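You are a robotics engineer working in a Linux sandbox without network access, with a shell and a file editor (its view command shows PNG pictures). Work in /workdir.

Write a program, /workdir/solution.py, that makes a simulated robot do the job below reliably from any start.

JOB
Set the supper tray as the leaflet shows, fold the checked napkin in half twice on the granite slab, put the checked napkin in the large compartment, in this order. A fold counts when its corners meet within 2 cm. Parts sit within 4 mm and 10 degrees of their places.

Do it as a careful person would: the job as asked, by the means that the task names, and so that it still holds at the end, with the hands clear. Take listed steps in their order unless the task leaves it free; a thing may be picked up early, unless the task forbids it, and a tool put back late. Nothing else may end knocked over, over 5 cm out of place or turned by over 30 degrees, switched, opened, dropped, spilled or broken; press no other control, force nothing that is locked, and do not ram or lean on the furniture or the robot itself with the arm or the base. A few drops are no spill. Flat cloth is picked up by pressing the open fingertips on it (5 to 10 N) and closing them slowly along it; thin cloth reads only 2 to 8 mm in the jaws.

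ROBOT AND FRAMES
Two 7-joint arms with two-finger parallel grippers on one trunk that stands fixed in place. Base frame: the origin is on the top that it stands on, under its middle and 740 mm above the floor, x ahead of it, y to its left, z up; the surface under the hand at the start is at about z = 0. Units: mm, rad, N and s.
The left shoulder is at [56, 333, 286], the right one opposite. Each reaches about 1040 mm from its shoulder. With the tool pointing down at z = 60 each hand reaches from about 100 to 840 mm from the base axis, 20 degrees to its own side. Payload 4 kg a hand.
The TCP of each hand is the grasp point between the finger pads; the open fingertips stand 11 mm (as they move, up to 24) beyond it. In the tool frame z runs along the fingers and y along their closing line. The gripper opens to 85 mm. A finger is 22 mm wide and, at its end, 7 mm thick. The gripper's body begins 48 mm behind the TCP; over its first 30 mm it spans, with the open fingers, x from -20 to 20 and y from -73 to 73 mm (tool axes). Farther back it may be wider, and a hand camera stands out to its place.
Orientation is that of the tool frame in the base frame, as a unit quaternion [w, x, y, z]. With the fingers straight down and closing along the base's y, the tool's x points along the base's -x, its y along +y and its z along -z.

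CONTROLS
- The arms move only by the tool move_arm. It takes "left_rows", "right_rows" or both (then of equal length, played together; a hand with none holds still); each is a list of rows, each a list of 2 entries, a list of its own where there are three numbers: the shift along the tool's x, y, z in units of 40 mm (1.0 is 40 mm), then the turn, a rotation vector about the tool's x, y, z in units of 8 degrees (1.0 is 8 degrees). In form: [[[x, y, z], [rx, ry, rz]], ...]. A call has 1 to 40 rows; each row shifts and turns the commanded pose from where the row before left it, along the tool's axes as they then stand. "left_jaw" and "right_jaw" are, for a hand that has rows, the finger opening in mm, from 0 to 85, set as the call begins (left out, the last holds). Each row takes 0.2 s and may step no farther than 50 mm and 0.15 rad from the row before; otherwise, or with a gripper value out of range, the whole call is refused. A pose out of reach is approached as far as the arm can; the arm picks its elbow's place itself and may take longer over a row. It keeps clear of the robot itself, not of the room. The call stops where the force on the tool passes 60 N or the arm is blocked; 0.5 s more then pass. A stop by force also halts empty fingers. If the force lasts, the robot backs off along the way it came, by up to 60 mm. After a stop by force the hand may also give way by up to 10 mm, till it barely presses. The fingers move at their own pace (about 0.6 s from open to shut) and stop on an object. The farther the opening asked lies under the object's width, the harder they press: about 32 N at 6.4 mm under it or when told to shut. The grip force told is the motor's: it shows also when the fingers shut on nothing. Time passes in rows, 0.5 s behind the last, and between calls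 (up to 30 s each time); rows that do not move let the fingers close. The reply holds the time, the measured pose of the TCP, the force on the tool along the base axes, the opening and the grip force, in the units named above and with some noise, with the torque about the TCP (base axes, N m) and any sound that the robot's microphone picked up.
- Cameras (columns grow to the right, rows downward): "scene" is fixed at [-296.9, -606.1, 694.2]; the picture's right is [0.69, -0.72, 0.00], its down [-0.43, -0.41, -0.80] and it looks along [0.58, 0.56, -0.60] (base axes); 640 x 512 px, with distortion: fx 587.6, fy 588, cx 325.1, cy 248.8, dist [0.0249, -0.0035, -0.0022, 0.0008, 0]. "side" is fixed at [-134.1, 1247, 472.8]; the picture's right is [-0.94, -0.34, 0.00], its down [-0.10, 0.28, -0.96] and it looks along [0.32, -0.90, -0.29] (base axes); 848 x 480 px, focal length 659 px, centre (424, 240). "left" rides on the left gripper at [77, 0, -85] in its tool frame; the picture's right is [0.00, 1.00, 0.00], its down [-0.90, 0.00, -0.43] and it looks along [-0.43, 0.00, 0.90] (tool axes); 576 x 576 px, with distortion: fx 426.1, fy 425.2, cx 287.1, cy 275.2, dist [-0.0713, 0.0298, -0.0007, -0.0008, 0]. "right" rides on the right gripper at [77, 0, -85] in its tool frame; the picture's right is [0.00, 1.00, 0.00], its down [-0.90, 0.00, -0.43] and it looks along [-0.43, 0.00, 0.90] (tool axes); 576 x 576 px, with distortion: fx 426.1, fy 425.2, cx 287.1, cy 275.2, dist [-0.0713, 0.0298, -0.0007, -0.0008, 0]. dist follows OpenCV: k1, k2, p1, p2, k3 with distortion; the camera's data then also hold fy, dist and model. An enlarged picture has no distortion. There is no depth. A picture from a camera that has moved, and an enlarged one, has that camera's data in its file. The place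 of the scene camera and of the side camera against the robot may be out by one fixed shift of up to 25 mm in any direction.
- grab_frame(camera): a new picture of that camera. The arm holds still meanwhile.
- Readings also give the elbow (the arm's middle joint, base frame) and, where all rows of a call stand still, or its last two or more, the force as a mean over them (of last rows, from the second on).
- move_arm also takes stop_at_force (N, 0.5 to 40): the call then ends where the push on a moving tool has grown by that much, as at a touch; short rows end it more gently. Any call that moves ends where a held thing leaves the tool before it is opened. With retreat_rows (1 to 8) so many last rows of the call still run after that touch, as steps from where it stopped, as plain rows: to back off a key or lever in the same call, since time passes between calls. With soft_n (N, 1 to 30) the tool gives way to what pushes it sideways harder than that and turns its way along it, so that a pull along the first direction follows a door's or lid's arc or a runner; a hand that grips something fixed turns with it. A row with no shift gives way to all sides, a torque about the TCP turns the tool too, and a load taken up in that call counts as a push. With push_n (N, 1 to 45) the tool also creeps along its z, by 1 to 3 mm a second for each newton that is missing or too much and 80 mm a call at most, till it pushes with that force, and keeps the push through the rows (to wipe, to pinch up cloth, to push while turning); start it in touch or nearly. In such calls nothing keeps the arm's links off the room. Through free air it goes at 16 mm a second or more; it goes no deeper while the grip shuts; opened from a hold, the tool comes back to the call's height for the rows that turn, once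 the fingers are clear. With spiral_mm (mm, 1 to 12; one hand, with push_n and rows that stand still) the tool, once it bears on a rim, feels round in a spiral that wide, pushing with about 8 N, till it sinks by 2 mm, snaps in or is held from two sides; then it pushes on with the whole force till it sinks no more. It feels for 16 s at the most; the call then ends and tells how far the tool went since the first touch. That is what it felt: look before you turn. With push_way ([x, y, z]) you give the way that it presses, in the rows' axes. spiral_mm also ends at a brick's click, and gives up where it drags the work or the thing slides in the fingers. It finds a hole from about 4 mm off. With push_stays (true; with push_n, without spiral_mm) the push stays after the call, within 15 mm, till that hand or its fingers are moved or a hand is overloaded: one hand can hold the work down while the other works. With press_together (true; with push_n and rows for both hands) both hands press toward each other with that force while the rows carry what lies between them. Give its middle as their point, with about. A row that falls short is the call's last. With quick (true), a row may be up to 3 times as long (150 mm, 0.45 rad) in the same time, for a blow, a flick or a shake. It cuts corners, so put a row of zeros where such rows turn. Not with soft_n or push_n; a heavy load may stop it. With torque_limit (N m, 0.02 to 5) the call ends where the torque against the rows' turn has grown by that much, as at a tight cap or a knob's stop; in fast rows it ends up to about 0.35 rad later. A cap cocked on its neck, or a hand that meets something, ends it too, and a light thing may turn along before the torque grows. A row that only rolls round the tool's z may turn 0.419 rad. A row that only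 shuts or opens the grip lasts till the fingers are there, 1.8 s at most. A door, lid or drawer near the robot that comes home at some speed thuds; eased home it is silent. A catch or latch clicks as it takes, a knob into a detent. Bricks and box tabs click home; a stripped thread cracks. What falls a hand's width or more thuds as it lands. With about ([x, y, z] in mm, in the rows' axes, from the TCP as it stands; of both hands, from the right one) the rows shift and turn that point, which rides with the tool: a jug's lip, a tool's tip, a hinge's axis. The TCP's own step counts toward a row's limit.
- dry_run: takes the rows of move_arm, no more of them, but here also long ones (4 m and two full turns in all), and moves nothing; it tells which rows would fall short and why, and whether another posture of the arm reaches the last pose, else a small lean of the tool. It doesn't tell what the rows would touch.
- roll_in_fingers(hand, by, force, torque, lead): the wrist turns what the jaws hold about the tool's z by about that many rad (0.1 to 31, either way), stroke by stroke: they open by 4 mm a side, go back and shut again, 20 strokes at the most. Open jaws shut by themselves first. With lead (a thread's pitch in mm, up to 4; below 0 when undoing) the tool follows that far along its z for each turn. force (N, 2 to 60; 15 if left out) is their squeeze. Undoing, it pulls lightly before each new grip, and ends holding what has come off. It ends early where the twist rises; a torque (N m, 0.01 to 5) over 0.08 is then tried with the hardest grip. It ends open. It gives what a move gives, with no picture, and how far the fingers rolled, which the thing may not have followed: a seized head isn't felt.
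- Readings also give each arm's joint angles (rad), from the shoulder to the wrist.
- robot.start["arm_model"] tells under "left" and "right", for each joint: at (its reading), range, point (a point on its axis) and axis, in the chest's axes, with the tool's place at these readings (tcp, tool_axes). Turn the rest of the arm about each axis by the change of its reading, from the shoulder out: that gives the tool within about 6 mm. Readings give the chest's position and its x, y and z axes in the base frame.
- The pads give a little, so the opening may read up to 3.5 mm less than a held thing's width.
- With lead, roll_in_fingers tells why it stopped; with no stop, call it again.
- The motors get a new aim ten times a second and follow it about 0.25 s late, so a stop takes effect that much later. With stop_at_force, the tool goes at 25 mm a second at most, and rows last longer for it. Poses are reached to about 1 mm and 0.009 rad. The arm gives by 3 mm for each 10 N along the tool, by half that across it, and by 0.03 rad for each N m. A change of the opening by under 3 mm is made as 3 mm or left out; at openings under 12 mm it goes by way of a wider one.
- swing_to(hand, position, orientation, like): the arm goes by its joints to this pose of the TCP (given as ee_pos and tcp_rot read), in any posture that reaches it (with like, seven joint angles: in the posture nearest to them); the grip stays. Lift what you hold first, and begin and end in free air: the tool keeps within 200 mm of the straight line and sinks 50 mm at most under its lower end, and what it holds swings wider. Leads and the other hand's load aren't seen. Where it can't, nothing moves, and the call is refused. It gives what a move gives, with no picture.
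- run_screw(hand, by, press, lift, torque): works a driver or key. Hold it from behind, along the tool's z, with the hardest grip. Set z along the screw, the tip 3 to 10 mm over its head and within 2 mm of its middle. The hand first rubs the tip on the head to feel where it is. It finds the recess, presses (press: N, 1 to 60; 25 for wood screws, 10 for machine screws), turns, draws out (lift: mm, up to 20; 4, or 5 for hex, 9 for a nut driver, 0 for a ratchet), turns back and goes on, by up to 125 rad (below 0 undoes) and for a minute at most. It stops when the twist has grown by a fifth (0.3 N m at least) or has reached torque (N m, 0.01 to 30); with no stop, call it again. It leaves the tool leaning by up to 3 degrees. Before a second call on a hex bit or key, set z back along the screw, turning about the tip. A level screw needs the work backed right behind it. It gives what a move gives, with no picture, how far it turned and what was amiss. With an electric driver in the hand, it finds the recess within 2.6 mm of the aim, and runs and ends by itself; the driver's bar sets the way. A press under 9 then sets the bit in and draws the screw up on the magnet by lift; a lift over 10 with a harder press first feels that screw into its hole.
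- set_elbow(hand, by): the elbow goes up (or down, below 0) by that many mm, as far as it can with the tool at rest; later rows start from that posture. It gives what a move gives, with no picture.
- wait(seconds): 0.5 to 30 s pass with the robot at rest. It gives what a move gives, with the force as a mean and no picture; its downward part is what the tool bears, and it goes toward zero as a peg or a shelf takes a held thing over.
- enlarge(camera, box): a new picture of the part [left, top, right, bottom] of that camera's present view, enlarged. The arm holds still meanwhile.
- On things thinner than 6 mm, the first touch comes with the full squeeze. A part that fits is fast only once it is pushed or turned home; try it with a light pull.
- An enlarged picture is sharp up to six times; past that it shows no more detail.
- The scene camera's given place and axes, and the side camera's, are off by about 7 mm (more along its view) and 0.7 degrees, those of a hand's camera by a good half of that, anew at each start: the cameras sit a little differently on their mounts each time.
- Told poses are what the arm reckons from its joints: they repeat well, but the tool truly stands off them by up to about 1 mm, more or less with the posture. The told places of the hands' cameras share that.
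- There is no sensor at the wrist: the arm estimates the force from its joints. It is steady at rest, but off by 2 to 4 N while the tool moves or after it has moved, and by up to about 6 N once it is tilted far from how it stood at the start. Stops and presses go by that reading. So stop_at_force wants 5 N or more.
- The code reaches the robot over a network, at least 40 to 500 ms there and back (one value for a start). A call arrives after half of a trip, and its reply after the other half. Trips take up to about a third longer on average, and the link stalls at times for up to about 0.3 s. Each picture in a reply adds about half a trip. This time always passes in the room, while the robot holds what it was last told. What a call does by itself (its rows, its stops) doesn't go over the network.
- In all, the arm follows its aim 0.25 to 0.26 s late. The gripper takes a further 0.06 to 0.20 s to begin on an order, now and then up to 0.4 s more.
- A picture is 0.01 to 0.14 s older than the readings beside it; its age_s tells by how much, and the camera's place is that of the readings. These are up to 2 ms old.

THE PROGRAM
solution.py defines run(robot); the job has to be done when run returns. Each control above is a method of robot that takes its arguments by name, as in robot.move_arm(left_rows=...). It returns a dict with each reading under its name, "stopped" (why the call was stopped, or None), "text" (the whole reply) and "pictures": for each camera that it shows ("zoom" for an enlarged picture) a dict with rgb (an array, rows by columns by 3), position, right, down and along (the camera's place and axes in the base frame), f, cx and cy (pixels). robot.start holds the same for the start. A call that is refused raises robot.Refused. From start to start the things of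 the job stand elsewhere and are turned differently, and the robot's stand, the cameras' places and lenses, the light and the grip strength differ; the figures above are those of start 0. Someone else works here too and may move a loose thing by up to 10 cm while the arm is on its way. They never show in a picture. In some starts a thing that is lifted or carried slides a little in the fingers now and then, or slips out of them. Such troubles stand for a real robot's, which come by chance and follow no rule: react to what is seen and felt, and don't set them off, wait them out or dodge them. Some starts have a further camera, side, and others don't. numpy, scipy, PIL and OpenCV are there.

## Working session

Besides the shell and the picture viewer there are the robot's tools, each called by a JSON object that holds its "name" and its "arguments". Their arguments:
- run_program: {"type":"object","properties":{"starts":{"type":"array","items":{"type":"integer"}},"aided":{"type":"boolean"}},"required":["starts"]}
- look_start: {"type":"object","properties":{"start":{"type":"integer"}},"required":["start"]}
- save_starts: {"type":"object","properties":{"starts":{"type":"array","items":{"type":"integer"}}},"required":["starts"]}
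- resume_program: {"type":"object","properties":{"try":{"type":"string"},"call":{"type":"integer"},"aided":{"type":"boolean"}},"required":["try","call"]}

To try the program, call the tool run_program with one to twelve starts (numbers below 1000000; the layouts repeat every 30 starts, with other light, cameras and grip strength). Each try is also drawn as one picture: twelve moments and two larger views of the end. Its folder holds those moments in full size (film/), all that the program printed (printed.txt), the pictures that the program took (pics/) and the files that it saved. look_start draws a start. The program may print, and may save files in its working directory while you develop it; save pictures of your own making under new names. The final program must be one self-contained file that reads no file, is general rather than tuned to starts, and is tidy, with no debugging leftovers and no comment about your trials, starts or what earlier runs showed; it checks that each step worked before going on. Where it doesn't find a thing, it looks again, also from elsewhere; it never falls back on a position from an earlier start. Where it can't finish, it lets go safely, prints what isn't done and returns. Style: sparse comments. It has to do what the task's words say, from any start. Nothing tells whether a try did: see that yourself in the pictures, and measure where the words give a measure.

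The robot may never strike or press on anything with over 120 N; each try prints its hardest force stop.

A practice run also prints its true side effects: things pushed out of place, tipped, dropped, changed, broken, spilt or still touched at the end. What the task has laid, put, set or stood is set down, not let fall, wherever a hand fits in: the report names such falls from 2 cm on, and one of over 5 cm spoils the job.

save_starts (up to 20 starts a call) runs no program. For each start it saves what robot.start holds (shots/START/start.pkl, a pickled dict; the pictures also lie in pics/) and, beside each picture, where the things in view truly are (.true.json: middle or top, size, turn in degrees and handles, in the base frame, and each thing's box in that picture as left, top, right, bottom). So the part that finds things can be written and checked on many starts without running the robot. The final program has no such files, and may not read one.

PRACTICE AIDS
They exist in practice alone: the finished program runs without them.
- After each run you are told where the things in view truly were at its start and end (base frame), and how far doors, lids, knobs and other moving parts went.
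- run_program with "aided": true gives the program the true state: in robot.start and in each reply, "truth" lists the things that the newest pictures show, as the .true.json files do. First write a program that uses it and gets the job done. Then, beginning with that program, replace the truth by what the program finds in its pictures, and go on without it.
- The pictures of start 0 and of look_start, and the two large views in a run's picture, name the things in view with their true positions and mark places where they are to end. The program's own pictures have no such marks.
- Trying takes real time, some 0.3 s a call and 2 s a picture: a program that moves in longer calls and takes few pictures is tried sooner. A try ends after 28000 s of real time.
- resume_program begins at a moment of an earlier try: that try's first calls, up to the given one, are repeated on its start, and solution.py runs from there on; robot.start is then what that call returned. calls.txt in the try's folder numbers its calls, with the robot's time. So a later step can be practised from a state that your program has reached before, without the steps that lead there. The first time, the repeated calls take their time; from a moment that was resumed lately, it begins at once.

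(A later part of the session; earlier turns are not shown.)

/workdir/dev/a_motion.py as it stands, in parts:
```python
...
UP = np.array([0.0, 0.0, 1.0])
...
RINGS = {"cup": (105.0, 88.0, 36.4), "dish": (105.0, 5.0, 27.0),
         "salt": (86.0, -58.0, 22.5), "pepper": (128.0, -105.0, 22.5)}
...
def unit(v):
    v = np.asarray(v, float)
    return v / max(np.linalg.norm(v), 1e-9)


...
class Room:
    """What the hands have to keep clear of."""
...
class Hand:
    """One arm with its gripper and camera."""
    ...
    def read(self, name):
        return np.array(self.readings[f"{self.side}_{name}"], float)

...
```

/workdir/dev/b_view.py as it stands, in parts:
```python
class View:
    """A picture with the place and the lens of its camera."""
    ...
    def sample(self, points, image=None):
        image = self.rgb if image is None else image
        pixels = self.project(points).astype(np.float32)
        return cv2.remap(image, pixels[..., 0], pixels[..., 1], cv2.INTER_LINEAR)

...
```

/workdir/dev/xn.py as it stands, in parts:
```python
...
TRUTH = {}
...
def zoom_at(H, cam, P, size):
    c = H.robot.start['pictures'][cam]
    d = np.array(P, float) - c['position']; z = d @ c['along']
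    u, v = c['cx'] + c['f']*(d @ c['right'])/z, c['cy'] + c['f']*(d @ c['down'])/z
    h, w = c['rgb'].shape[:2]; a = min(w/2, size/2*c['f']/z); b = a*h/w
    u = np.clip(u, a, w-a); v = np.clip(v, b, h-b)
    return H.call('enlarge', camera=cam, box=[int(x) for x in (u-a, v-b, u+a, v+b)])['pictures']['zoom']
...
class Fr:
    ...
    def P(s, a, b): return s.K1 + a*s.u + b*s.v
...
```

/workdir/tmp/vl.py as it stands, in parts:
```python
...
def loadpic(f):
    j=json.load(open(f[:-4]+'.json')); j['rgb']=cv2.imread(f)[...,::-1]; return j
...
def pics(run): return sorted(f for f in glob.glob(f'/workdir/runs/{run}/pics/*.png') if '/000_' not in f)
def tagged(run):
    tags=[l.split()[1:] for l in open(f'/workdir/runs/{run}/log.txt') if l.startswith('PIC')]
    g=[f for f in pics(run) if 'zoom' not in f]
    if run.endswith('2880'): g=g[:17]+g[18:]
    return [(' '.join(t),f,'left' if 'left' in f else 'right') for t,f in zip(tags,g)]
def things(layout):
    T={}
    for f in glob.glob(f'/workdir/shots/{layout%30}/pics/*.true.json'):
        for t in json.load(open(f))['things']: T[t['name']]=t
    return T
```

```bash
cd /workdir; cat dev/xn.py dev/x19.py
```

```text
import os, time, pickle
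from itertools import combinations
np.set_printoptions(precision=1, suppress=True, linewidth=200)
LOG = open('log.txt', 'a')
def log(*a): print(*a, file=LOG, flush=True)
def start_no(): return int(os.getcwd().split('start')[-1].split('_')[0])
_call = Hand.call
TRUTH = {}
def _logged(self, control, **k):
    t = time.time()
    r = _call(self, control, **k); h = self.side
    for x in r.get('truth', []): TRUTH[x['name']] = x
    if h+'_ee_pos' in r:
        known = ('_ee_pos','_tcp_rot','_ft_force','_torque','_finger_gap','_grasp_force','_joint angles','_elbow','chest','time','joints allow','mean force','stops so far')
        extra = [l[:200] for l in r['text'].split('\n') if not any(x in l.split(':')[0] for x in known)]
        log('%.1f' % r['time'], control, h, {a: (len(v) if 'rows' in a and not isinstance(v, int) else v) for a, v in k.items() if a not in ('hand','position','orientation','like')}, '->', r[h+'_ee_pos'], 'F', r[h+'_ft_force'], 'T', r[h+'_torque'], 'gap', r[h+'_finger_gap'], r[h+'_grasp_force'], 'q', np.round(r[h+'_joint angles'], 2).tolist(), extra or '', 'real %.1f' % (time.time()-t))
    return r
Hand.call = _logged
def zoom_at(H, cam, P, size):
    c = H.robot.start['pictures'][cam]
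    d = np.array(P, float) - c['position']; z = d @ c['along']
    u, v = c['cx'] + c['f']*(d @ c['right'])/z, c['cy'] + c['f']*(d @ c['down'])/z
    h, w = c['rgb'].shape[:2]; a = min(w/2, size/2*c['f']/z); b = a*h/w
    u = np.clip(u, a, w-a); v = np.clip(v, b, h-b)
    return H.call('enlarge', camera=cam, box=[int(x) for x in (u-a, v-b, u+a, v+b)])['pictures']['zoom']
def own(): return np.array(TRUTH['checked napkin']['own_corners'])
def setup(robot, sides=('right',)):
    for x in robot.start['truth']: TRUTH[x['name']] = x
    slab = np.array(TRUTH['granite slab']['top']); tray = slab + [-14, 370, 0]
    room = Room(); room.tray = np.array([tray[0], tray[1], -1.0]); room.leaflets = [(at(np.array(TRUTH['leaflet']['centre']) - [96, -2, 0], 0), -1.0, 212) if 'leaflet' in TRUTH else (at(tray + [193, 46, 0], 0), -1.0, 232), (at(tray + [193, 820, 0], 0), -1.0, 235)]
    for n, r, h in (('soup cup', 42, 68), ('soup cup cover', 42, 34), ('salt pot', 17, 54), ('pepper pot', 17, 54), ('relish dish', 26, 32)):
        if n in TRUTH: room.posts[n] = (TRUTH[n]['centre'][:2], r, h)
    rd = dict(robot.start); hands = {s: Hand(robot, rd, room, s) for s in ('left', 'right')}
    L = hands['left']; L.travel([L.cartesian([118, 420, 350, 0, 0, 0])])
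    H = hands['right']; b = heading(H.chain.base - tray)
    views = [H.look_at(at(tray, 12), 440, [b + o + d for d in (0, -20, 20, -40, 40)], raise_by=6) for o in (-80, 0, 80)]
    room.tray, H.mount, q = fit_tray(views, room.tray, H.mount, True)
    log('calibrated', room.tray, H.mount.round(2).tolist(), q)
    pickle.dump(H.mount, open('mount.pkl', 'wb'))
    return hands, slab
def look_cloth(H, near, dist, tag, z=9.5):
    V = H.look_at(at(near, z), dist, [89, 179, 269, 359]); O = see_napkin(V, at(near, z))
    log('PIC', tag, 'size', O.size, 'whole', O.whole)
    return O
class Fr:
    def __init__(s, K1, u, v, order): s.K1, s.u, s.v, s.order = at(K1, 0), u, v, list(order)
    def P(s, a, b): return s.K1 + a*s.u + b*s.v
    def n(s, f): return np.sin(np.radians(f))*s.u + np.cos(np.radians(f))*s.v
    def hd(s, f): return heading(s.n(f))
    def note(s, tag):
        t = TRUTH['checked napkin']; c = own()[s.order]
        L = np.array([[round((k - s.K1) @ s.u), round((k - s.K1) @ s.v), k[2]] for k in c]).astype(int)
        log('LOC', tag, L.tolist(), 'top', int(t['top_z']), t['lies_open'], (L[0]-L[2])[:2].tolist(), (L[1]-L[3])[:2].tolist(), 'sp', int(max(norm(a-b) for a, b in combinations(c, 2)))); return c
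def track5(pts, flip, z0):
    out = []
    for p, h, hd, t, *r in pts:
        R = turn(np.cross(UP, way(hd)), t) @ turn(way(hd), r[0] if r else 0) @ tool(hd + flip)
        out.append((at(p, z0 + h) - TIP*R[:, 2], R))
    return out
def rollpath(F, g, end, D, phi1, h, k, last, tilt, t0=0, tend=30, roll=0, rise=45, hend=12, hd0=0):
    D0 = norm(at(end - g, 0)); f0 = np.degrees(np.arctan2((end-g) @ F.u, (end-g) @ F.v))
    pts = [(g, 0, F.hd(hd0), t0, roll), (g + 0.3*rise*F.n(0), 0.6*rise, F.hd(hd0*0.7 + k*phi1*0.3), t0 + (tilt-t0)*0.6, roll*0.6), (g + 0.9*rise*F.n(phi1/2), rise, F.hd(hd0*0.3 + k*phi1*0.7), tilt, roll*0.3), (g + D*F.n(phi1), 30 + (h-20), F.hd(k*phi1), tilt)]
    for s in np.linspace(0, 1, 7)[1:]:
        f = phi1 + (f0-phi1)*s
        pts.append((g + (D + (D0-D)*s)*F.n(f), h if s < 0.9 else hend, F.hd(k*phi1*(1-s) + last*s), min(tilt, tend + 45*(1-s))))
    return pts
def pinch(H, pose, jaw, force=7, lift=0.0):
    p, R = pose; p = p + (TIP - reach_of_tips(jaw))*R[:, 2] + lift*UP
    H.move([(p + 2*UP, R)], step=20, jaw=jaw)
    H.stay(3, push_n=force)
    H.stay(2, push_n=force, jaw=0)
    log('pinched', H.gap)
def release(H, v, kind, z0, opening=22):
    H.stay(1, jaw=opening)
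    p, R = H.pose
    if kind == 0:
        H.move([(p + 8*UP - 12*R[:, 2], R), (p - 25*R[:, 2] + 70*UP, R)], step=25)
    else:
        low = (hand_points(int(opening))[:40*3] @ R.T + p)[:, 2].min()
        low = (hand_points(int(opening)) @ R.T + p)[:, 2].min()
        p = p + (z0 + 1.5 - low)*UP
        H.move([(p, R), (p + kind*v, R), (p + (kind + 10)*v + 70*UP, R)], step=12)
import json
def rec(kind, **k):
    with open('rec.jsonl', 'a') as f: print(json.dumps(dict(kind=kind, **k), default=lambda x: np.round(np.asarray(x, float), 1).tolist()), file=f)
def loc(F): return np.array([[(k - F.K1) @ F.u, (k - F.K1) @ F.v, k[2]] for k in own()[F.order]])
def roll2(F, g, end, D, P):
    phi, h, k, last, tilt, rise, hd0 = (P[x] for x in 'phi h k last tilt rise hd0'.split()); t0 = P.get('t0', 0)
    D0 = norm(at(end - g, 0)); f0 = np.degrees(np.arctan2((end-g) @ F.u, (end-g) @ F.v)); y1 = k*phi - hd0
    pts = [(g, 0, F.hd(hd0), t0), (g + 0.3*rise*F.n(hd0), 0.6*rise, F.hd(hd0*0.7 + y1*0.3), t0 + (tilt-t0)*0.6), (g + 0.9*rise*F.n((phi + hd0)/2), rise, F.hd(hd0*0.3 + y1*0.7), tilt), (g + D*F.n(phi), 10 + h, F.hd(y1), tilt, P['roll']*0.5)]
    for s in np.linspace(0, 1, 7)[1:]:
        f = phi + (f0-phi)*s; b = np.sin(np.pi*s)
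        pts.append((g + (D + (D0-D)*s + P['bulge']*b)*F.n(f), h if s < 0.9 else 12, F.hd(k*phi*(1-s) + last*s - hd0 + P['ymid']*b), min(tilt, P.get('tend', 30) + 45*(1-s)), P['roll']*(b if s > 0.5 else 0.5 + b/2)))
    return pts
def pinch2(H, F, inner, hd, flip, jaw, dh, force, still, ztop):
    """inner: where the inner finger's face stands."""
    n = way(hd); tl = lambda g: -np.degrees(np.arcsin(min(dh/max(g, 14), 0.14)))
    p, R = track5([(inner - jaw/2*n, -dh/2, hd, tl(jaw))], flip, ztop)[0]
    p = p + (TIP - reach_of_tips(jaw))*R[:, 2]
    H.move([(p + 2*UP, R)], step=20, jaw=jaw, settle=1)
    H.stay(3, push_n=force)
    gs = [jaw] + [g for g in np.arange(jaw - 8, 13, -8)] + [0]
    for g0, g1 in zip(gs, gs[1:]):
        R = H.pose[1]
        shift = R.T @ (n*(g0 - g1)/2*still*(1 if g1 else 0.5)) - [0, 0, reach_of_tips(g1) - reach_of_tips(g0)]
        spin = R.T @ np.cross(UP, n)*(tl(g1) - tl(g0))
        H.rows([[(shift/40).tolist(), (spin/8).tolist()], STILL], jaw=g1, push_n=force)
    log('pinched', H.gap)
def feasible(H, W, gap=0):
    if os.environ.get("DBG"): log("feas", H.room.clearance(W, gap, ("table",)), H.chain.follow(H.joints[None], subdivide(H.pose, W, 40)), H.joints.round(2).tolist())
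    return H.room.clearance(W, gap, ('table',)) > 5 and H.chain.follow(H.joints[None], subdivide(H.pose, W, 40))[0] < 0.97
def errs(F, tag, **k):
    L = loc(F); log('LOC', tag, L[:, :2].round().astype(int).tolist(), 'top', int(TRUTH['checked napkin']['top_z']), (L[0]-L[2])[:2].round().astype(int).tolist(), (L[1]-L[3])[:2].round().astype(int).tolist(),
        'sp', int(max(norm((a-b)[:2]) for a, b in combinations(L, 2))), k or ''); rec(tag, K=L, **k); return L
def rub(H, p, d, force, z=10.5, jaw=0):
    d = at(d, 0); hd = heading(d)
    path = lambda f: [(at(p, z + 45 + TIP), tool(hd + f)), (at(p, z + 3 + TIP), tool(hd + f)), (at(p + d, z + TIP), tool(hd + f)), (at(p + d, z + 45 + TIP), tool(hd + f))]
    b = H.easiest([(abs(H.polar(path(f)[0])[3] - H.polar(H.pose)[3])/900, path(f)) for f in (0, 90, 180, -90)], jaw, spare=('table',))
    if b is None: log('LOC unreachable rub'); return
    W = b[1]; H.travel(W, jaw=jaw); H.move(W[1:2], step=25); H.stay(3, push_n=force); q, R = H.pose
    H.move([(q + d, R)], step=6, push_n=force, settle=1); q, R = H.pose
    H.move([(q + 45*UP, R)], step=25)
def straddle(H, pose, jaw, force):
    p, R = pose; p = p + (TIP - reach_of_tips(jaw))*R[:, 2]
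    H.move([(p + 2*UP, R)], step=20, jaw=jaw, settle=1); H.stay(3, push_n=force)
    gs = [jaw] + [g for g in np.arange(jaw - 12, 13, -12)] + [0]
    for g0, g1 in zip(gs, gs[1:]):
        H.rows([[[0, 0, -(reach_of_tips(g1) - reach_of_tips(g0))/40], [0, 0, 0]], STILL], jaw=g1, push_n=force)
    log('pinched', H.gap)
# hd0, last, final, a, du, dv
G1 = [(0, -15, None, 74, 0, -3), (-10, -15, None, 74, 0, -3), (-10, -22, 0, 74, 0, -6), (-18, -20, None, 74, 0, -3), (0, -22, 0, 74, 0, -6), (-10, -20, None, 64, 0, -3)]
# a, depth, still, phi, short, h, last, du, dv
G2 = [(16, 26, 1, 30, .9, 25, -8, -12, -5), (16, 32, 0, 30, .9, 25, -8, -12, -5), (16, 26, 1, 30, .8, 25, -8, -12, -5), (24, 32, 0, 30, .8, 30, -14, -8, -5)]
G3 = [(30, 1), (30, 0), (38, 0)]
BASE = dict(phi=24, short=.96, rise=45, h=20, k=2, last=-15, tilt=38, bulge=0, ymid=0, roll=0, step=25)
def option(slab): return [1, 0, 2, 3] if -700 < slab[1] < -400 else [0, 1, 3, 2]
pre = lambda W: [(W[0][0] + 50*UP, W[0][1])] + W
def roll(H, F, g, held, P, target, z, flips, jaw, grip, drag=0):
    m, aa = (held - F.K1) @ F.v, (held - F.K1) @ F.u
    def plan(t, fl, drag=0):
        phi = np.radians(P['phi']); D = 2*((161.5 - m)*np.cos(phi) - aa*np.sin(phi))*P['short']
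        pts = roll2(F, g, target() + drag + aa*F.u + (10 - m)*F.v, D, dict(P, tilt=t[0], tend=t[1]))
        if P.get('final') is not None: pts.append((pts[-1][0], pts[-1][1], F.hd(P['final'] - P['hd0']), pts[-1][3]))
        return track5(pts, fl, z)
    b = H.easiest([(0.02*(70 - sum(t)), pre(plan(t, f, drag)), f, t) for t in ((38, 30), (38, 24), (30, 30), (30, 24), (38, 18), (22, 22), (14, 14), (6, 6)) for f in flips], jaw, spare=('table',))
    if b is None: log('LOC unreachable'); return False
    _, W, fl, t = b; H.travel(W, jaw=jaw); grip(W[1], fl); errs(F, 'shut', gap=H.gap, t=t)
    if H.gap < 1.2: H.stay(1, jaw=jaw); H.move(W[:1]); return False
    W = plan(t, fl)
    if not feasible(H, W[2:]): W = b[1][1:]; log('LOC kept plan')
    if H.move(W[1:], step=P['step']): log('LOC slipped')
    errs(F, 'held'); release(H, F.v, 0, z); return True
def lay(H, G, edge, n, goal, n2, depth, still, L, z):
    """edge: point of the crease, n: outward; goal: where that point is to lie."""
    Z = lambda p, h, t, f: (lambda R: (at(p, h) - TIP*R[:, 2], R))(turn(np.cross(UP, n2), t) @ tool(heading(n) + f))
    inner = edge - depth*n; jaw = depth + 10; g = inner + jaw/2*n*(1 - 0.85*still); g2 = goal - (depth - 8)*n2; options = []; back = n @ n2
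    for f, t in product((90, -90), (30, 20, 10, 0)):
        W = [Z(g, 70, 0, f), Z(g, 11, 0, f), Z(g, 50, 0, f), Z(g - 30*n, 120, 0, f), Z(g - 70*n, L + 50, 0, f), Z(g2 - (L + 70)*n2, L + 50, t*0.3, f), Z(g2 - (L + 30)*n2, L + 10, t*0.5, f), Z(g2 - 70*n2, 60, t, f), Z(g2 - 25*n2, 32, t*0.7, f), Z(g2, 12, 0, f)]
        options.append((0.02*(45 - t), W, f, t))
    b = H.easiest(options, jaw, spare=('table', 'tray'))
    if b is None: log('LOC unreachable lay'); return False
    W = b[1]; H.travel(W, jaw=jaw); pinch2(H, G, inner, heading(-n), 180 + b[2], jaw, 0, 7, still, z); errs(G, 'c-shut', gap=H.gap, t=b[3])
    if H.gap < 1.2: H.stay(1, jaw=jaw); H.move(W[:1]); return False
    if H.move(W[2:], step=25): log('LOC slipped')
    errs(G, 'c-held'); H.stay(1, jaw=30); p, R = H.pose; H.move([(p + 70*UP, R)], step=20); return True
def run(robot):
    hands, slab = setup(robot); H = hands['right']; s = start_no(); i = (s//30) % 12
    g1, g2, g3 = G1[i % len(G1)], G2[i % len(G2)], G3[i % len(G3)]; log('LOC variant', g1, g2, g3); order = option(slab)
    O = look_cloth(H, slab, 520, 'flat')
    K = own()[order]; u = unit(at(K[1]-K[0], 0)); v = at(K[2]-K[0], 0); v = unit(v - (v @ u)*u); F = Fr(K[0], u, v, order)
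    hd0, last, final, a, du, dv = g1; n = F.n(hd0); jaw = 36; inner = at(O.edge(F.P(a, 0), v), 0) + jaw*n; du += -1 - 0.85*((K[2] - K[0]) @ u)
    if not roll(H, F, inner - jaw/2*n, inner + 2*n, dict(BASE, last=last, hd0=hd0, final=final), lambda: at(own()[order[2]], 0) + du*u + dv*v, 9.5, (90, -90), jaw, lambda pose, fl: pinch(H, pose, jaw), -9*u - 19*v): return
    O = look_cloth(H, slab + 60*v, 470, 'one', 12); L = errs(F, 'one')
    for j in (0, 1):
        K = own()[order]
        if norm(K[j] - K[j + 2]) > 28:
            e = at(O.edge(at(K[j + 2], 0) + (1 - 2*j)*(60, 110)[i % 2]*u - 160*v, v), 0); lay(H, F, e, -v, e - 10*v, -v, 28, 1, 125, 11)
            O = look_cloth(H, slab + 60*v, 470, 'mended', 12); L = errs(F, 'mended')
    K1, K2, K3, K4 = own()[order]
    if max(norm(K1 - K3), norm(K2 - K4)) > 40: return
    if K1[1] > K2[1]: order = [order[j] for j in (1, 0, 3, 2)]; K1, K2, K3, K4 = own()[order]
    a, depth, still, phi, short, h, last, du, dv = g2; v2 = unit(at(K4 - K3, 0)); u2 = unit(v - (v @ v2)*v2); pair = at((K1 + K3)/2, 0)
    e = at(O.edge(pair - 160*u2 + a*v2, u2), 0); G = Fr(e - a*v2, u2, v2, order); W0 = (pair - G.K1) @ u2
    for depth in (depth, depth + 6):
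        inner = e + depth*u2; jaw = depth + 8
        grip = lambda pose, fl: pinch2(H, G, inner, heading(u2), G.hd(0) + fl - heading(u2), jaw, 0, 7, still, 11)
        if roll(H, G, inner - jaw/2*u2*(1 - 0.85*still), inner + 11*v2, dict(BASE, phi=phi, short=short, h=h, last=last, hd0=0), lambda: at(own()[[order[1], order[3]]].mean(0), 0) + (du - W0)*u2 + dv*v2, 12, (0, 180), jaw, grip): break
    else: return
    box = at(H.room.tray, 0) + [-56, 31, 0]
    for depth in (g3[0], g3[0] + 6):
        O = look_cloth(H, at(own()[order[3]], 0) - 80*u2 - 80*v2, 380, 'two', 16); L = errs(G, 'two')
        if lay(H, G, at(O.edge(O.centre, v2), 0), -v2, box + 80*way(89), way(89), depth, g3[1], 160 - depth, 13): break
    H.look_at(at(box, 10), 330); errs(G, 'c-end', off=(at(TRUTH['checked napkin']['centre'], 0) - box)[:2].round().tolist())
```

View /workdir/start0/pics/000_scene.png

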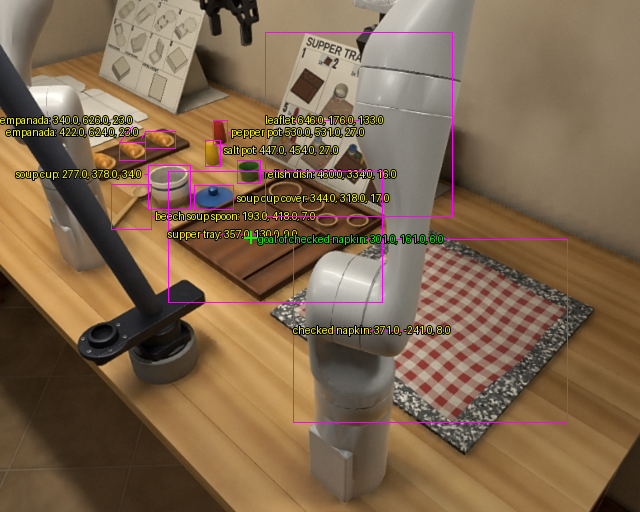

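```bash
cd /workdir; cat tmp/vl.py; ls runs/016_start2880 runs/016_start2880/pics | head -100; grep PIC runs/016_start2880/log.txt | head -50; python3 -c "
import json;d=json.load(open('shots/0/pics/000_scene.true.json'));
for t in (d if isinstance(d,list) else d.get('things',d)): print(t)"
```

```text
import json,cv2,numpy as np,glob,sys,pickle,time
for _f in sorted(glob.glob('/workdir/dev/[a-h]_*.py')): exec(open(_f).read())
sys.path.insert(0,'/workdir/tmp'); from mont import mont
np.set_printoptions(precision=1, suppress=True, linewidth=200)
def loadpic(f):
    j=json.load(open(f[:-4]+'.json')); j['rgb']=cv2.imread(f)[...,::-1]; return j
def plan_view(V,c,half,z,res=1.0):
    g=np.arange(-half,half,res); X,Y=np.meshgrid(c[0]-g,c[1]-g,indexing='ij')
    return np.ascontiguousarray(V.sample(np.stack([X,Y,np.full_like(X,z)],-1))[...,::-1])
def plan_px(P,c,half,res): P=np.atleast_2d(P); return np.stack([(c[1]+half-P[:,1])/res,(c[0]+half-P[:,0])/res],1).round().astype(np.int32)
def pics(run): return sorted(f for f in glob.glob(f'/workdir/runs/{run}/pics/*.png') if '/000_' not in f)
def tagged(run):
    tags=[l.split()[1:] for l in open(f'/workdir/runs/{run}/log.txt') if l.startswith('PIC')]
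    g=[f for f in pics(run) if 'zoom' not in f]
    if run.endswith('2880'): g=g[:17]+g[18:]
    return [(' '.join(t),f,'left' if 'left' in f else 'right') for t,f in zip(tags,g)]
def things(layout):
    T={}
    for f in glob.glob(f'/workdir/shots/{layout%30}/pics/*.true.json'):
        for t in json.load(open(f))['things']: T[t['name']]=t
    return T
runs/016_start2880:
calls.txt
film
film.png
log.txt
pics
printed.txt
solution.py

runs/016_start2880/pics:
000_left.json
000_left.png
000_right.json
000_right.png
000_scene.json
000_scene.png
000_side.json
000_side.png
006_left.json
006_left.png
008_left.json
008_left.png
012_left.json
012_left.png
015_left.json
015_left.png
017_left.json
017_left.png
020_left.json
020_left.png
024_left.json
024_left.png
027_left.json
027_left.png
031_left.json
031_left.png
035_left.json
035_left.png
039_left.json
039_left.png
043_left.json
043_left.png
045_left.json
045_left.png
049_left.json
049_left.png
052_left.json
052_left.png
057_left.json
057_left.png
062_left.json
062_left.png
066_left.json
066_left.png
067_zoom.json
067_zoom.png
072_right.json
072_right.png
075_right.json
075_right.png
077_right.json
077_right.png
080_right.json
080_right.png
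082_right.json
082_right.png
085_right.json
085_right.png
PIC tray 180
PIC tray 90
PIC tray -90
PIC parts 90
PIC parts 180
PIC soup cup 90 -25.5
PIC soup cup -90 10
PIC soup cup cover 90 -25.5
PIC soup cup cover -90 10
PIC relish dish 180 -25.5
PIC relish dish 90 10
PIC salt pot 180 -25.5
PIC salt pot 90 10
PIC pepper pot 180 -25.5
PIC pepper pot 90 10
PIC beech soup spoon 90 -25.5
PIC beech soup spoon -90 10
PIC tray 180
PIC tray -90
PIC tray 135
PIC slab 180
PIC slab 90
PIC slab -90
{'name': 'soup cup', 'centre': [277.0, 378.0, 34.0], 'size': [82.0, 82.0, 68.0], 'yaw': -109.0, 'tilt': 0, 'foot_top_z': [0.0, 68.0], 'box': [148, 165, 190, 209]}
{'name': 'soup cup cover', 'centre': [344.0, 318.0, 17.0], 'size': [84.0, 84.0, 34.0], 'yaw': -93.0, 'tilt': 0, 'foot_top_z': [0.0, 34.0], 'box': [194, 185, 233, 209]}
{'name': 'salt pot', 'centre': [447.0, 454.0, 27.0], 'size': [33.0, 32.0, 54.0], 'yaw': 125.0, 'tilt': 0, 'foot_top_z': [0.0, 54.0], 'box': [205, 140, 220, 166]}
{'name': 'pepper pot', 'centre': [530.0, 531.0, 27.0], 'size': [33.0, 32.0, 54.0], 'yaw': -140.0, 'tilt': 0, 'foot_top_z': [0.0, 54.0], 'box': [213, 120, 227, 144]}
{'name': 'relish dish', 'centre': [460.0, 334.0, 16.0], 'size': [52.0, 52.0, 32.0], 'yaw': -91.0, 'tilt': 0, 'foot_top_z': [0.0, 32.0], 'box': [237, 160, 260, 183]}
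{'name': 'beech soup spoon', 'centre': [193.0, 418.0, 7.0], 'size': [40.0, 173.0, 13.0], 'yaw': -59.0, 'tilt': 0, 'foot_top_z': [0.0, 13.0], 'box': [111, 184, 151, 229]}
{'name': 'checked napkin', 'centre': [371.0, -241.0, 8.0], 'corners': [[202.0, -392.0, 9.0], [525.0, -406.0, 9.0], [532.0, -82.0, 9.0], [209.0, -69.0, 9.0]], 'top_z': 11.0, 'own_corners': [[209.0, -69.0, 9.0], [202.0, -392.0, 9.0], [525.0, -406.0, 9.0], [532.0, -82.0, 9.0]], 'lies_open': 1.0, 'box': [293, 239, 567, 422]}
{'name': 'granite slab', 'top': [371.0, -240.0, 8.0], 'size': [386.0, 386.0], 'yaw': -91.0}
{'name': 'large compartment', 'top': [301.0, 161.0, 6.0], 'size': [204.0, 200.0], 'yaw': -91.0}
{'name': 'leaflet', 'centre': [646.0, 176.0, 133.0], 'size': [420.0, 193.0, 265.0], 'yaw': -91.0, 'tilt': 0, 'foot_top_z': [0.0, 265.0], 'box': [265, 32, 452, 216]}
{'name': 'supper tray', 'centre': [357.0, 130.0, 9.0], 'size': [280.0, 330.0, 18.0], 'yaw': -91.0, 'tilt': 0, 'foot_top_z': [0.0, 18.0], 'box': [168, 171, 382, 302]}
{'name': 'empanada', 'centre': [422.0, 624.0, 23.0], 'size': [94.0, 47.0, 23.0], 'yaw': -88.0, 'tilt': 0, 'foot_top_z': [12.0, 35.0], 'box': [145, 131, 175, 148]}
{'name': 'empanada', 'centre': [340.0, 626.0, 23.0], 'size': [94.0, 47.0, 23.0], 'yaw': -97.0, 'tilt': 0, 'foot_top_z': [12.0, 35.0], 'box': [119, 142, 145, 160]}
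```

View /workdir/runs/016_start2880/pics/067_zoom.png

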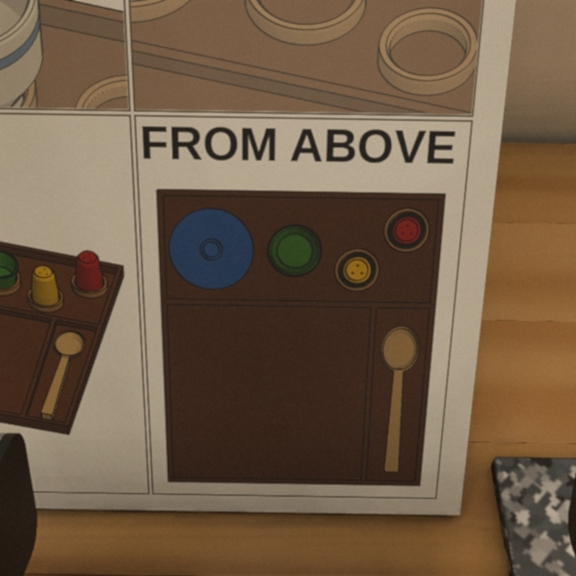

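View /workdir/runs/016_start2880/pics/066_left.png

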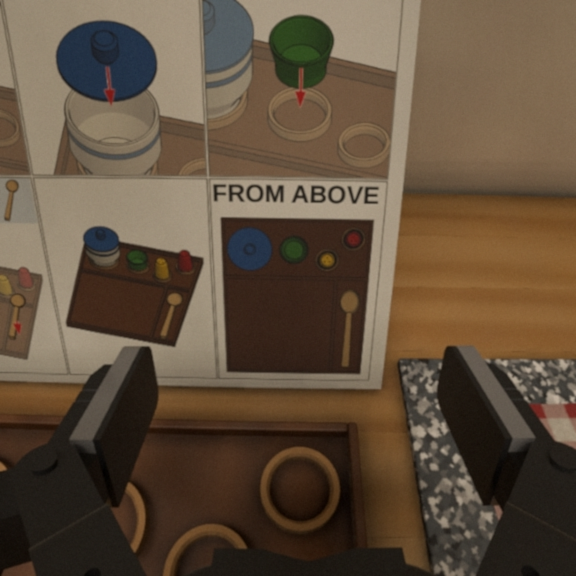

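```bash
cd /workdir; cat > tmp/t6.py <<'E'
exec(open('/workdir/tmp/vl.py').read())
im=cv2.imread('runs/016_start2880/pics/067_zoom.png'); g=cv2.GaussianBlur(im.astype(np.float32),(0,0),0.7)[...,1]
C=np.array([[157,189.5],[445,194],[420,485],[168,483]],float)
lines=[]
for i in range(4):
    a,b=C[i],C[(i+1)%4]; t=unit(b-a); n=np.array([t[1],-t[0]]); P=[]
    for s in np.linspace(.08,.92,40):
        p=a+(b-a)*s; o=np.arange(-5,5.01,.1); L=(p+o[:,None]*n).astype(np.float32); v=cv2.remap(g,L[None,:,0],L[None,:,1],cv2.INTER_CUBIC)[0]
        P.append(p+o[np.argmax(np.gradient(ndimage.gaussian_filter1d(v,4)))]*n)
    vx,vy,x,y=cv2.fitLine(np.float32(P),cv2.DIST_HUBER,0,.01,.01).ravel(); lines.append(np.cross([x,y,1],[x+vx,y+vy,1]))
C=np.array([(lambda h:h[:2]/h[2])(np.cross(lines[i-1],lines[i])) for i in range(4)]); print(C)
k=3; D=np.float32([[10,10],[290,10],[290,340],[10,340]])*k
H=cv2.getPerspectiveTransform(np.float32(C),D); R=cv2.warpPerspective(im,H,(300*k,350*k),flags=cv2.INTER_CUBIC)
to=lambda u,v:(175-v/k,150-u/k)
m=(R[...,1]>62)&(R[...,2]>90); m[:130*k]=0; m[:,:235*k]=0; m[332*k:]=0; m[:,282*k:]=0
v,u=np.nonzero(m); X,Y=to(u,v); print('spoon X',X.min(),X.max(),'Y',Y.min(),Y.max())
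for x in np.arange(-150,35,8): s=np.abs(X-x)<1; print(x, (Y[s].min().round(1),Y[s].max().round(1), ((Y[s].min()+Y[s].max())/2).round(1)) if s.any() else '')
for n,(x,y,r) in RINGS.items(): cv2.circle(R,(int((150-y)*k),int((175-x)*k)),int(r*k),(255,255,255),1)
cv2.imwrite('tmp/m1.png',np.clip(R*1.6,0,255).astype(np.uint8))
E
python3 tmp/t6.py
```

```text
[[155.8 188.5]
 [445.2 193.1]
 [419.6 485.5]
 [167.4 481.5]]
spoon X -146.33333333333331 24.666666666666657 Y -122.66666666666669 -89.66666666666666
-150 
-142 (np.float64(-113.3), np.float64(-100.3), np.float64(-106.8))
-134 (np.float64(-113.3), np.float64(-100.3), np.float64(-106.8))
-126 (np.float64(-113.0), np.float64(-100.3), np.float64(-106.7))
-118 (np.float64(-112.7), np.float64(-100.7), np.float64(-106.7))
-110 (np.float64(-113.0), np.float64(-101.0), np.float64(-107.0))
-102 (np.float64(-112.7), np.float64(-100.7), np.float64(-106.7))
-94 (np.float64(-112.3), np.float64(-101.0), np.float64(-106.7))
-86 (np.float64(-112.3), np.float64(-101.3), np.float64(-106.8))
-78 (np.float64(-112.3), np.float64(-101.3), np.float64(-106.8))
-70 (np.float64(-112.0), np.float64(-101.7), np.float64(-106.8))
-62 (np.float64(-112.0), np.float64(-102.0), np.float64(-107.0))
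-54 (np.float64(-112.0), np.float64(-102.0), np.float64(-107.0))
-46 (np.float64(-111.3), np.float64(-102.0), np.float64(-106.7))
-38 (np.float64(-111.3), np.float64(-102.3), np.float64(-106.8))
-30 (np.float64(-111.3), np.float64(-102.3), np.float64(-106.8))
-22 (np.float64(-117.3), np.float64(-102.3), np.float64(-109.8))
-14 (np.float64(-119.7), np.float64(-93.3), np.float64(-106.5))
-6 (np.float64(-122.0), np.float64(-90.3), np.float64(-106.2))
2 (np.float64(-122.3), np.float64(-89.7), np.float64(-106.0))
10 (np.float64(-120.7), np.float64(-91.3), np.float64(-106.0))
18 (np.float64(-116.3), np.float64(-94.0), np.float64(-105.2))
26 
34 
```

View /workdir/tmp/m1.png

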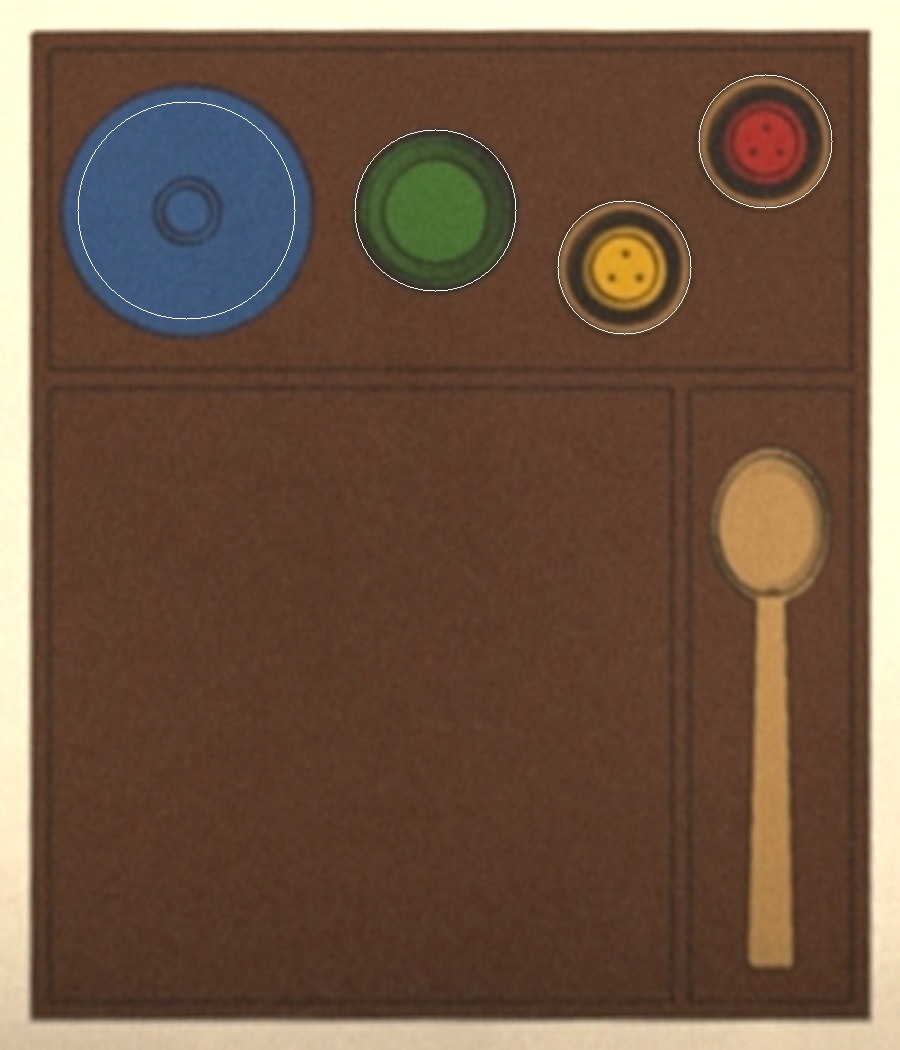

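```bash
cd /workdir; cat > tmp/t7.py <<'E'
exec(open('/workdir/tmp/vl.py').read())
for l in range(30):
    T=things(l); s=T['granite slab']['top']; tr=np.array(s[:2])+[-14,370]
    print(l,tr.astype(int).tolist(),' '.join('%s(%d,%d,%d)'%(k,*(np.array(T[n]['centre'][:2])),T[n]['yaw']) if n in T else k+'-' for k,n in (('cup','soup cup'),('cov','soup cup cover'),('dish','relish dish'),('salt','salt pot'),('pep','pepper pot'),('sp','beech soup spoon'))))
ims=[]
for tag,f,side in tagged('016_start2880')[3:17]: ims.append(cv2.resize(cv2.imread(f),(330,330),interpolation=cv2.INTER_AREA))
ims+= [np.zeros_like(ims[0])]*(15-len(ims))
cv2.imwrite('tmp/m1.png',np.vstack([np.hstack(ims[i:i+5]) for i in (0,5,10)]))
E
python3 tmp/t7.py
```

```text
0 [357, 130] cup(277,378,-109) cov(344,318,-93) dish(460,334,-91) salt(447,454,125) pep(530,531,-140) sp(193,418,-59)
1 [357, -436] cup(119,-215,-61) cov(304,-238,-103) dish(434,-202,-82) salt(503,-54,155) pep(505,-152,-71) sp(233,-122,-121)
2 [357, 201] cup(270,428,-118) cov(388,401,-88) dish(500,486,-52) salt(488,572,119) pep(584,579,-162) sp(170,454,-52)
3 [357, -223] cup(98,-72,-141) cov(260,-11,-125) dish(401,-43,-117) salt(429,120,133) pep(475,150,-144) sp(228,78,-80)
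4 [357, -223] cup(143,6,-72) cov(373,-22,-105) dish(505,169,58) salt(442,121,-176) pep(480,65,71) sp(283,100,-77)
5 [357, -223] cup(110,-59,23) cov(252,16,-70) dish(511,169,139) salt(445,111,111) pep(484,57,-123) sp(249,84,-122)
6 [357, -436] cup(106,-219,-32) cov(248,-190,-114) dish(396,-270,-95) salt(501,-48,130) pep(455,-117,-36) sp(216,-116,-87)
7 [392, 236] cup(195,393,-91) cov(359,448,-61) dish(511,457,-95) salt(471,526,-104) pep(545,609,-119) sp(264,553,-97)
8 [357, 201] cup(174,412,-91) cov(348,394,-99) dish(460,404,-91) salt(452,499,-144) pep(536,554,-92) sp(333,525,-67)
9 [357, -436] cup(107,-208,19) cov(346,-248,-91) dish(422,-176,-74) salt(568,-109,78) pep(482,-127,-70) sp(200,-110,21)
10 [357, 201] cup(258,459,-129) cov(184,398,-63) dish(392,382,-75) salt(528,585,156) pep(509,483,81) sp(277,522,-83)
11 [357, 130] cup(253,339,-119) cov(339,319,-109) dish(418,375,-66) salt(505,434,-8) pep(489,507,-145) sp(153,444,-118)
12 [357, -223] cup(121,-45,-26) cov(259,-2,-118) dish(453,-16,-111) salt(594,133,-79) pep(515,101,33) sp(292,63,-116)
13 [392, 165] cup(270,349,-82) cov(416,380,-92) dish(536,542,-54) salt(472,497,49) pep(510,434,-59) sp(328,483,-88)
14 [357, -436] cup(97,-179,-37) cov(307,-244,-122) dish(458,-218,-88) salt(528,-63,163) pep(450,-117,-31) sp(292,-150,-113)
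15 [357, 130] cup(212,354,-113) cov(351,317,-88) dish(418,386,-73) salt(479,436,11) pep(508,508,-35) sp(293,458,-82)
16 [357, -436] cup(97,-202,72) cov(323,-232,-104) dish(448,-217,-80) salt(460,-61,78) pep(474,-133,-166) sp(227,-91,-148)
17 [357, 201] cup(207,451,-71) cov(358,411,-105) dish(511,577,-92) salt(522,486,-59) pep(457,512,115) sp(325,449,-61)
18 [357, 130] cup(207,328,-82) cov(355,345,-91) dish(453,375,-82) salt(494,542,135) pep(522,461,-80) sp(167,442,-54)
19 [357, 130] cup(265,306,-99) cov(392,340,-91) dish(568,502,-129) salt(441,474,-101) pep(472,413,-62) sp(224,389,-76)
20 [392, 165] cup(174,371,-120) cov(350,382,-114) dish(481,415,-60) salt(532,478,-162) pep(555,573,-180) sp(251,483,-98)
21 [357, 130] cup(158,250,-109) cov(325,347,-109) dish(489,398,42) salt(472,477,56) pep(553,477,-88) sp(310,445,-118)
22 [357, -223] cup(120,-70,-105) cov(257,24,-81) dish(476,1,-73) salt(445,122,-149) pep(578,142,-150) sp(237,124,-114)
23 [357, -153] cup(100,68,-82) cov(263,34,-61) dish(419,83,-73) salt(514,137,87) pep(450,173,61) sp(273,144,-67)
24 [357, 201] cup(180,379,-65) cov(355,390,-93) dish(445,420,-85) salt(571,563,-160) pep(463,510,-99) sp(277,502,-91)
25 [392, 165] cup(203,337,-84) cov(368,368,-76) dish(516,406,-112) salt(494,485,-139) pep(557,548,-3) sp(300,466,-80)
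26 [357, -223] cup(155,-86,-70) cov(416,-2,-118) dish(564,147,-78) salt(424,116,-150) pep(484,66,-64) sp(161,123,74)
27 [357, -223] cup(150,-48,-126) cov(281,2,-60) dish(443,-9,-88) salt(512,68,145) pep(445,127,-72) sp(268,99,-68)
28 [357, -436] cup(113,-175,51) cov(316,-242,-103) dish(516,-141,-36) salt(465,-84,67) pep(591,-55,-56) sp(335,-143,-98)
29 [357, -223] cup(127,-50,131) cov(329,-22,-113) dish(463,7,-72) salt(476,150,-15) pep(515,68,-171) sp(155,129,31)
```

View /workdir/tmp/m1.png

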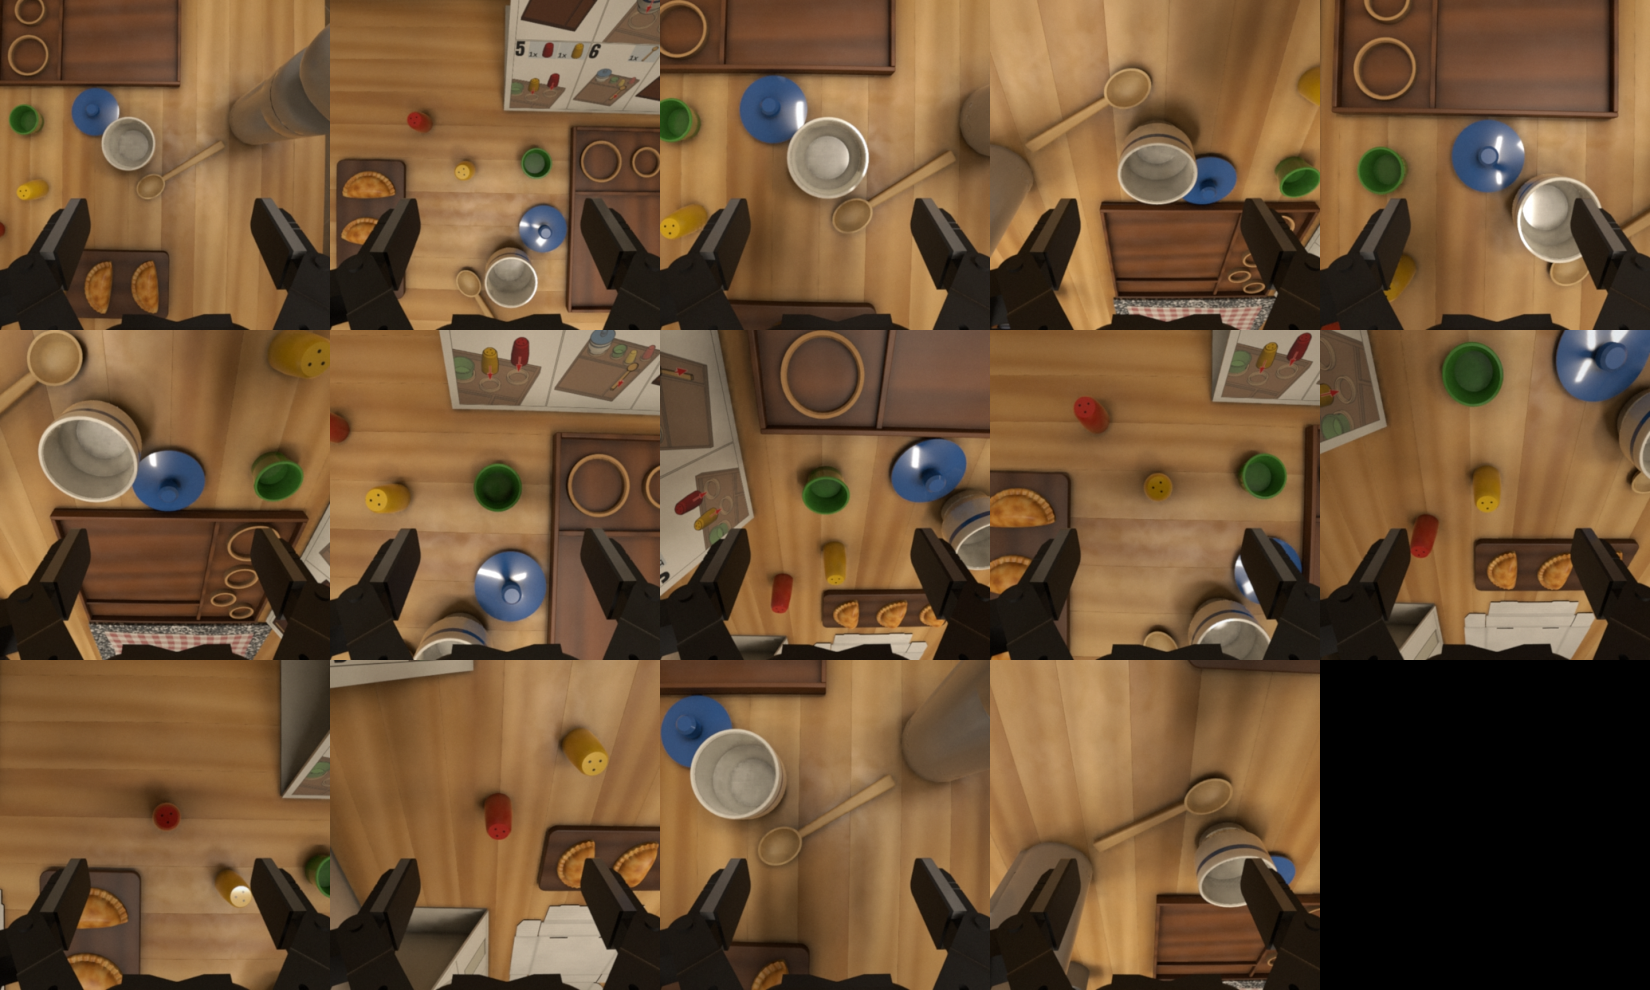

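```bash
cd /workdir; cat tmp/build.sh; for i in $(seq 0 39); do [ -f shots/$i/pics/000_side.png ] && echo -n "$i "; done; cat > dev/x20.py <<'E'
def run(robot):
    for x in robot.start['truth']: TRUTH[x['name']] = x
    rd = dict(robot.start); H = Hand(robot, rd, Room(), 'left')
    for n in ('soup cup', 'soup cup cover', 'relish dish', 'salt pot', 'pepper pot', 'beech soup spoon'):
        zoom_at(H, 'side', TRUTH[n]['centre'], 230)
E
bash tmp/build.sh x20
```

```text
#!/bin/bash
cd /workdir; cat dev/a_motion.py dev/b_view.py dev/c_cloth.py dev/xn.py dev/$1.py > solution.py
0 1 2 3 4 5 6 7 8 9 10 11 12 13 14 15 16 17 18 19 20 21 22 23 24 25 26 27 28 29 30 31 32 33 34 35 36 37 38 39 
```

{"name": "run_program", "arguments": {"starts": [0], "aided": true}}

```text
start 0: the program ran to its end; ended at 1 s after 6 calls; force stops 0; side effects: none; picture: runs/023_start0/film.png
truly, at the start (base frame, mm): soup cup middle [277.0, 378.0, 34.0], turned -109.0 degrees; soup cup cover middle [344.0, 318.0, 17.0], turned -93.0 degrees; salt pot middle [447.0, 454.0, 27.0], turned 125.0 degrees; pepper pot middle [530.0, 531.0, 27.0], turned -140.0 degrees; relish dish middle [460.0, 334.0, 16.0], turned -91.0 degrees; beech soup spoon middle [193.0, 418.0, 7.0], turned -59.0 degrees; checked napkin middle [371.0, -241.0, 8.0], its own corners [[209.0, -69.0, 9.0], [202.0, -392.0, 9.0], [525.0, -406.0, 9.0], [532.0, -82.0, 9.0]], 100% lying open; granite slab top [371.0, -240.0, 8.0], turned -91.0 degrees; large compartment top [301.0, 161.0, 6.0], turned -91.0 degrees; leaflet middle [646.0, 176.0, 133.0], turned -91.0 degrees; supper tray middle [357.0, 130.0, 9.0], turned -91.0 degrees; empanada middle [422.0, 624.0, 23.0], turned -88.0 degrees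; empanada middle [340.0, 626.0, 23.0], turned -97.0 degrees
truly, at the end (base frame, mm): soup cup middle [277.0, 378.0, 34.0], turned -109.0 degrees; soup cup cover middle [344.0, 318.0, 17.0], turned -93.0 degrees; salt pot middle [447.0, 454.0, 27.0], turned 125.0 degrees; pepper pot middle [530.0, 531.0, 27.0], turned -140.0 degrees; relish dish middle [460.0, 334.0, 16.0], turned -91.0 degrees; beech soup spoon middle [193.0, 418.0, 7.0], turned -59.0 degrees; checked napkin middle [371.0, -241.0, 8.0], its own corners [[209.0, -69.0, 9.0], [202.0, -392.0, 9.0], [525.0, -406.0, 9.0], [532.0, -82.0, 9.0]], 100% lying open; granite slab top [371.0, -240.0, 8.0], turned -91.0 degrees; large compartment top [301.0, 161.0, 6.0], turned -91.0 degrees; leaflet middle [646.0, 176.0, 133.0], turned -91.0 degrees; supper tray middle [357.0, 130.0, 9.0], turned -91.0 degrees; empanada middle [422.0, 624.0, 23.0], turned -88.0 degrees; empanada middle [340.0, 626.0, 23.0], turned -97.0 degrees
```

```bash
cd /workdir; cat > tmp/t8.py <<'E'
exec(open('/workdir/tmp/vl.py').read())
T=things(0); ims=[]
for f,n in zip(pics('023_start0'),('soup cup', 'soup cup cover', 'relish dish', 'salt pot', 'pepper pot', 'beech soup spoon')):
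    V=View(loadpic(f)); c=np.array(T[n]['centre']); d=unit(c-V.position); r=unit(np.cross(d,UP)); u=np.cross(r,d)
    h=90 if 'spoon' in n else 55; g=np.linspace(-h,h,550); P=c+g[None,:,None]*r-g[:,None,None]*u
    im=np.clip(V.sample(P)[...,::-1]*1.3,0,255).astype(np.uint8).copy(); print(n,np.degrees(np.arcsin(d[2])))
    for k in range(-50,51,10):
        x=int((k+h)/2/h*549); im[x,::5]=255; im[::5,x]=255
    ims.append(im)
cv2.imwrite('tmp/m1.png',np.vstack([np.hstack(ims[:3]),np.hstack(ims[3:])]))
E
python3 tmp/t8.py
```

```text
soup cup -24.53426886276702
soup cup cover -23.569382446821574
relish dish -22.751268431683968
salt pot -24.39210636321618
pepper pot -24.536540712794178
beech soup spoon -27.5945716648727
```

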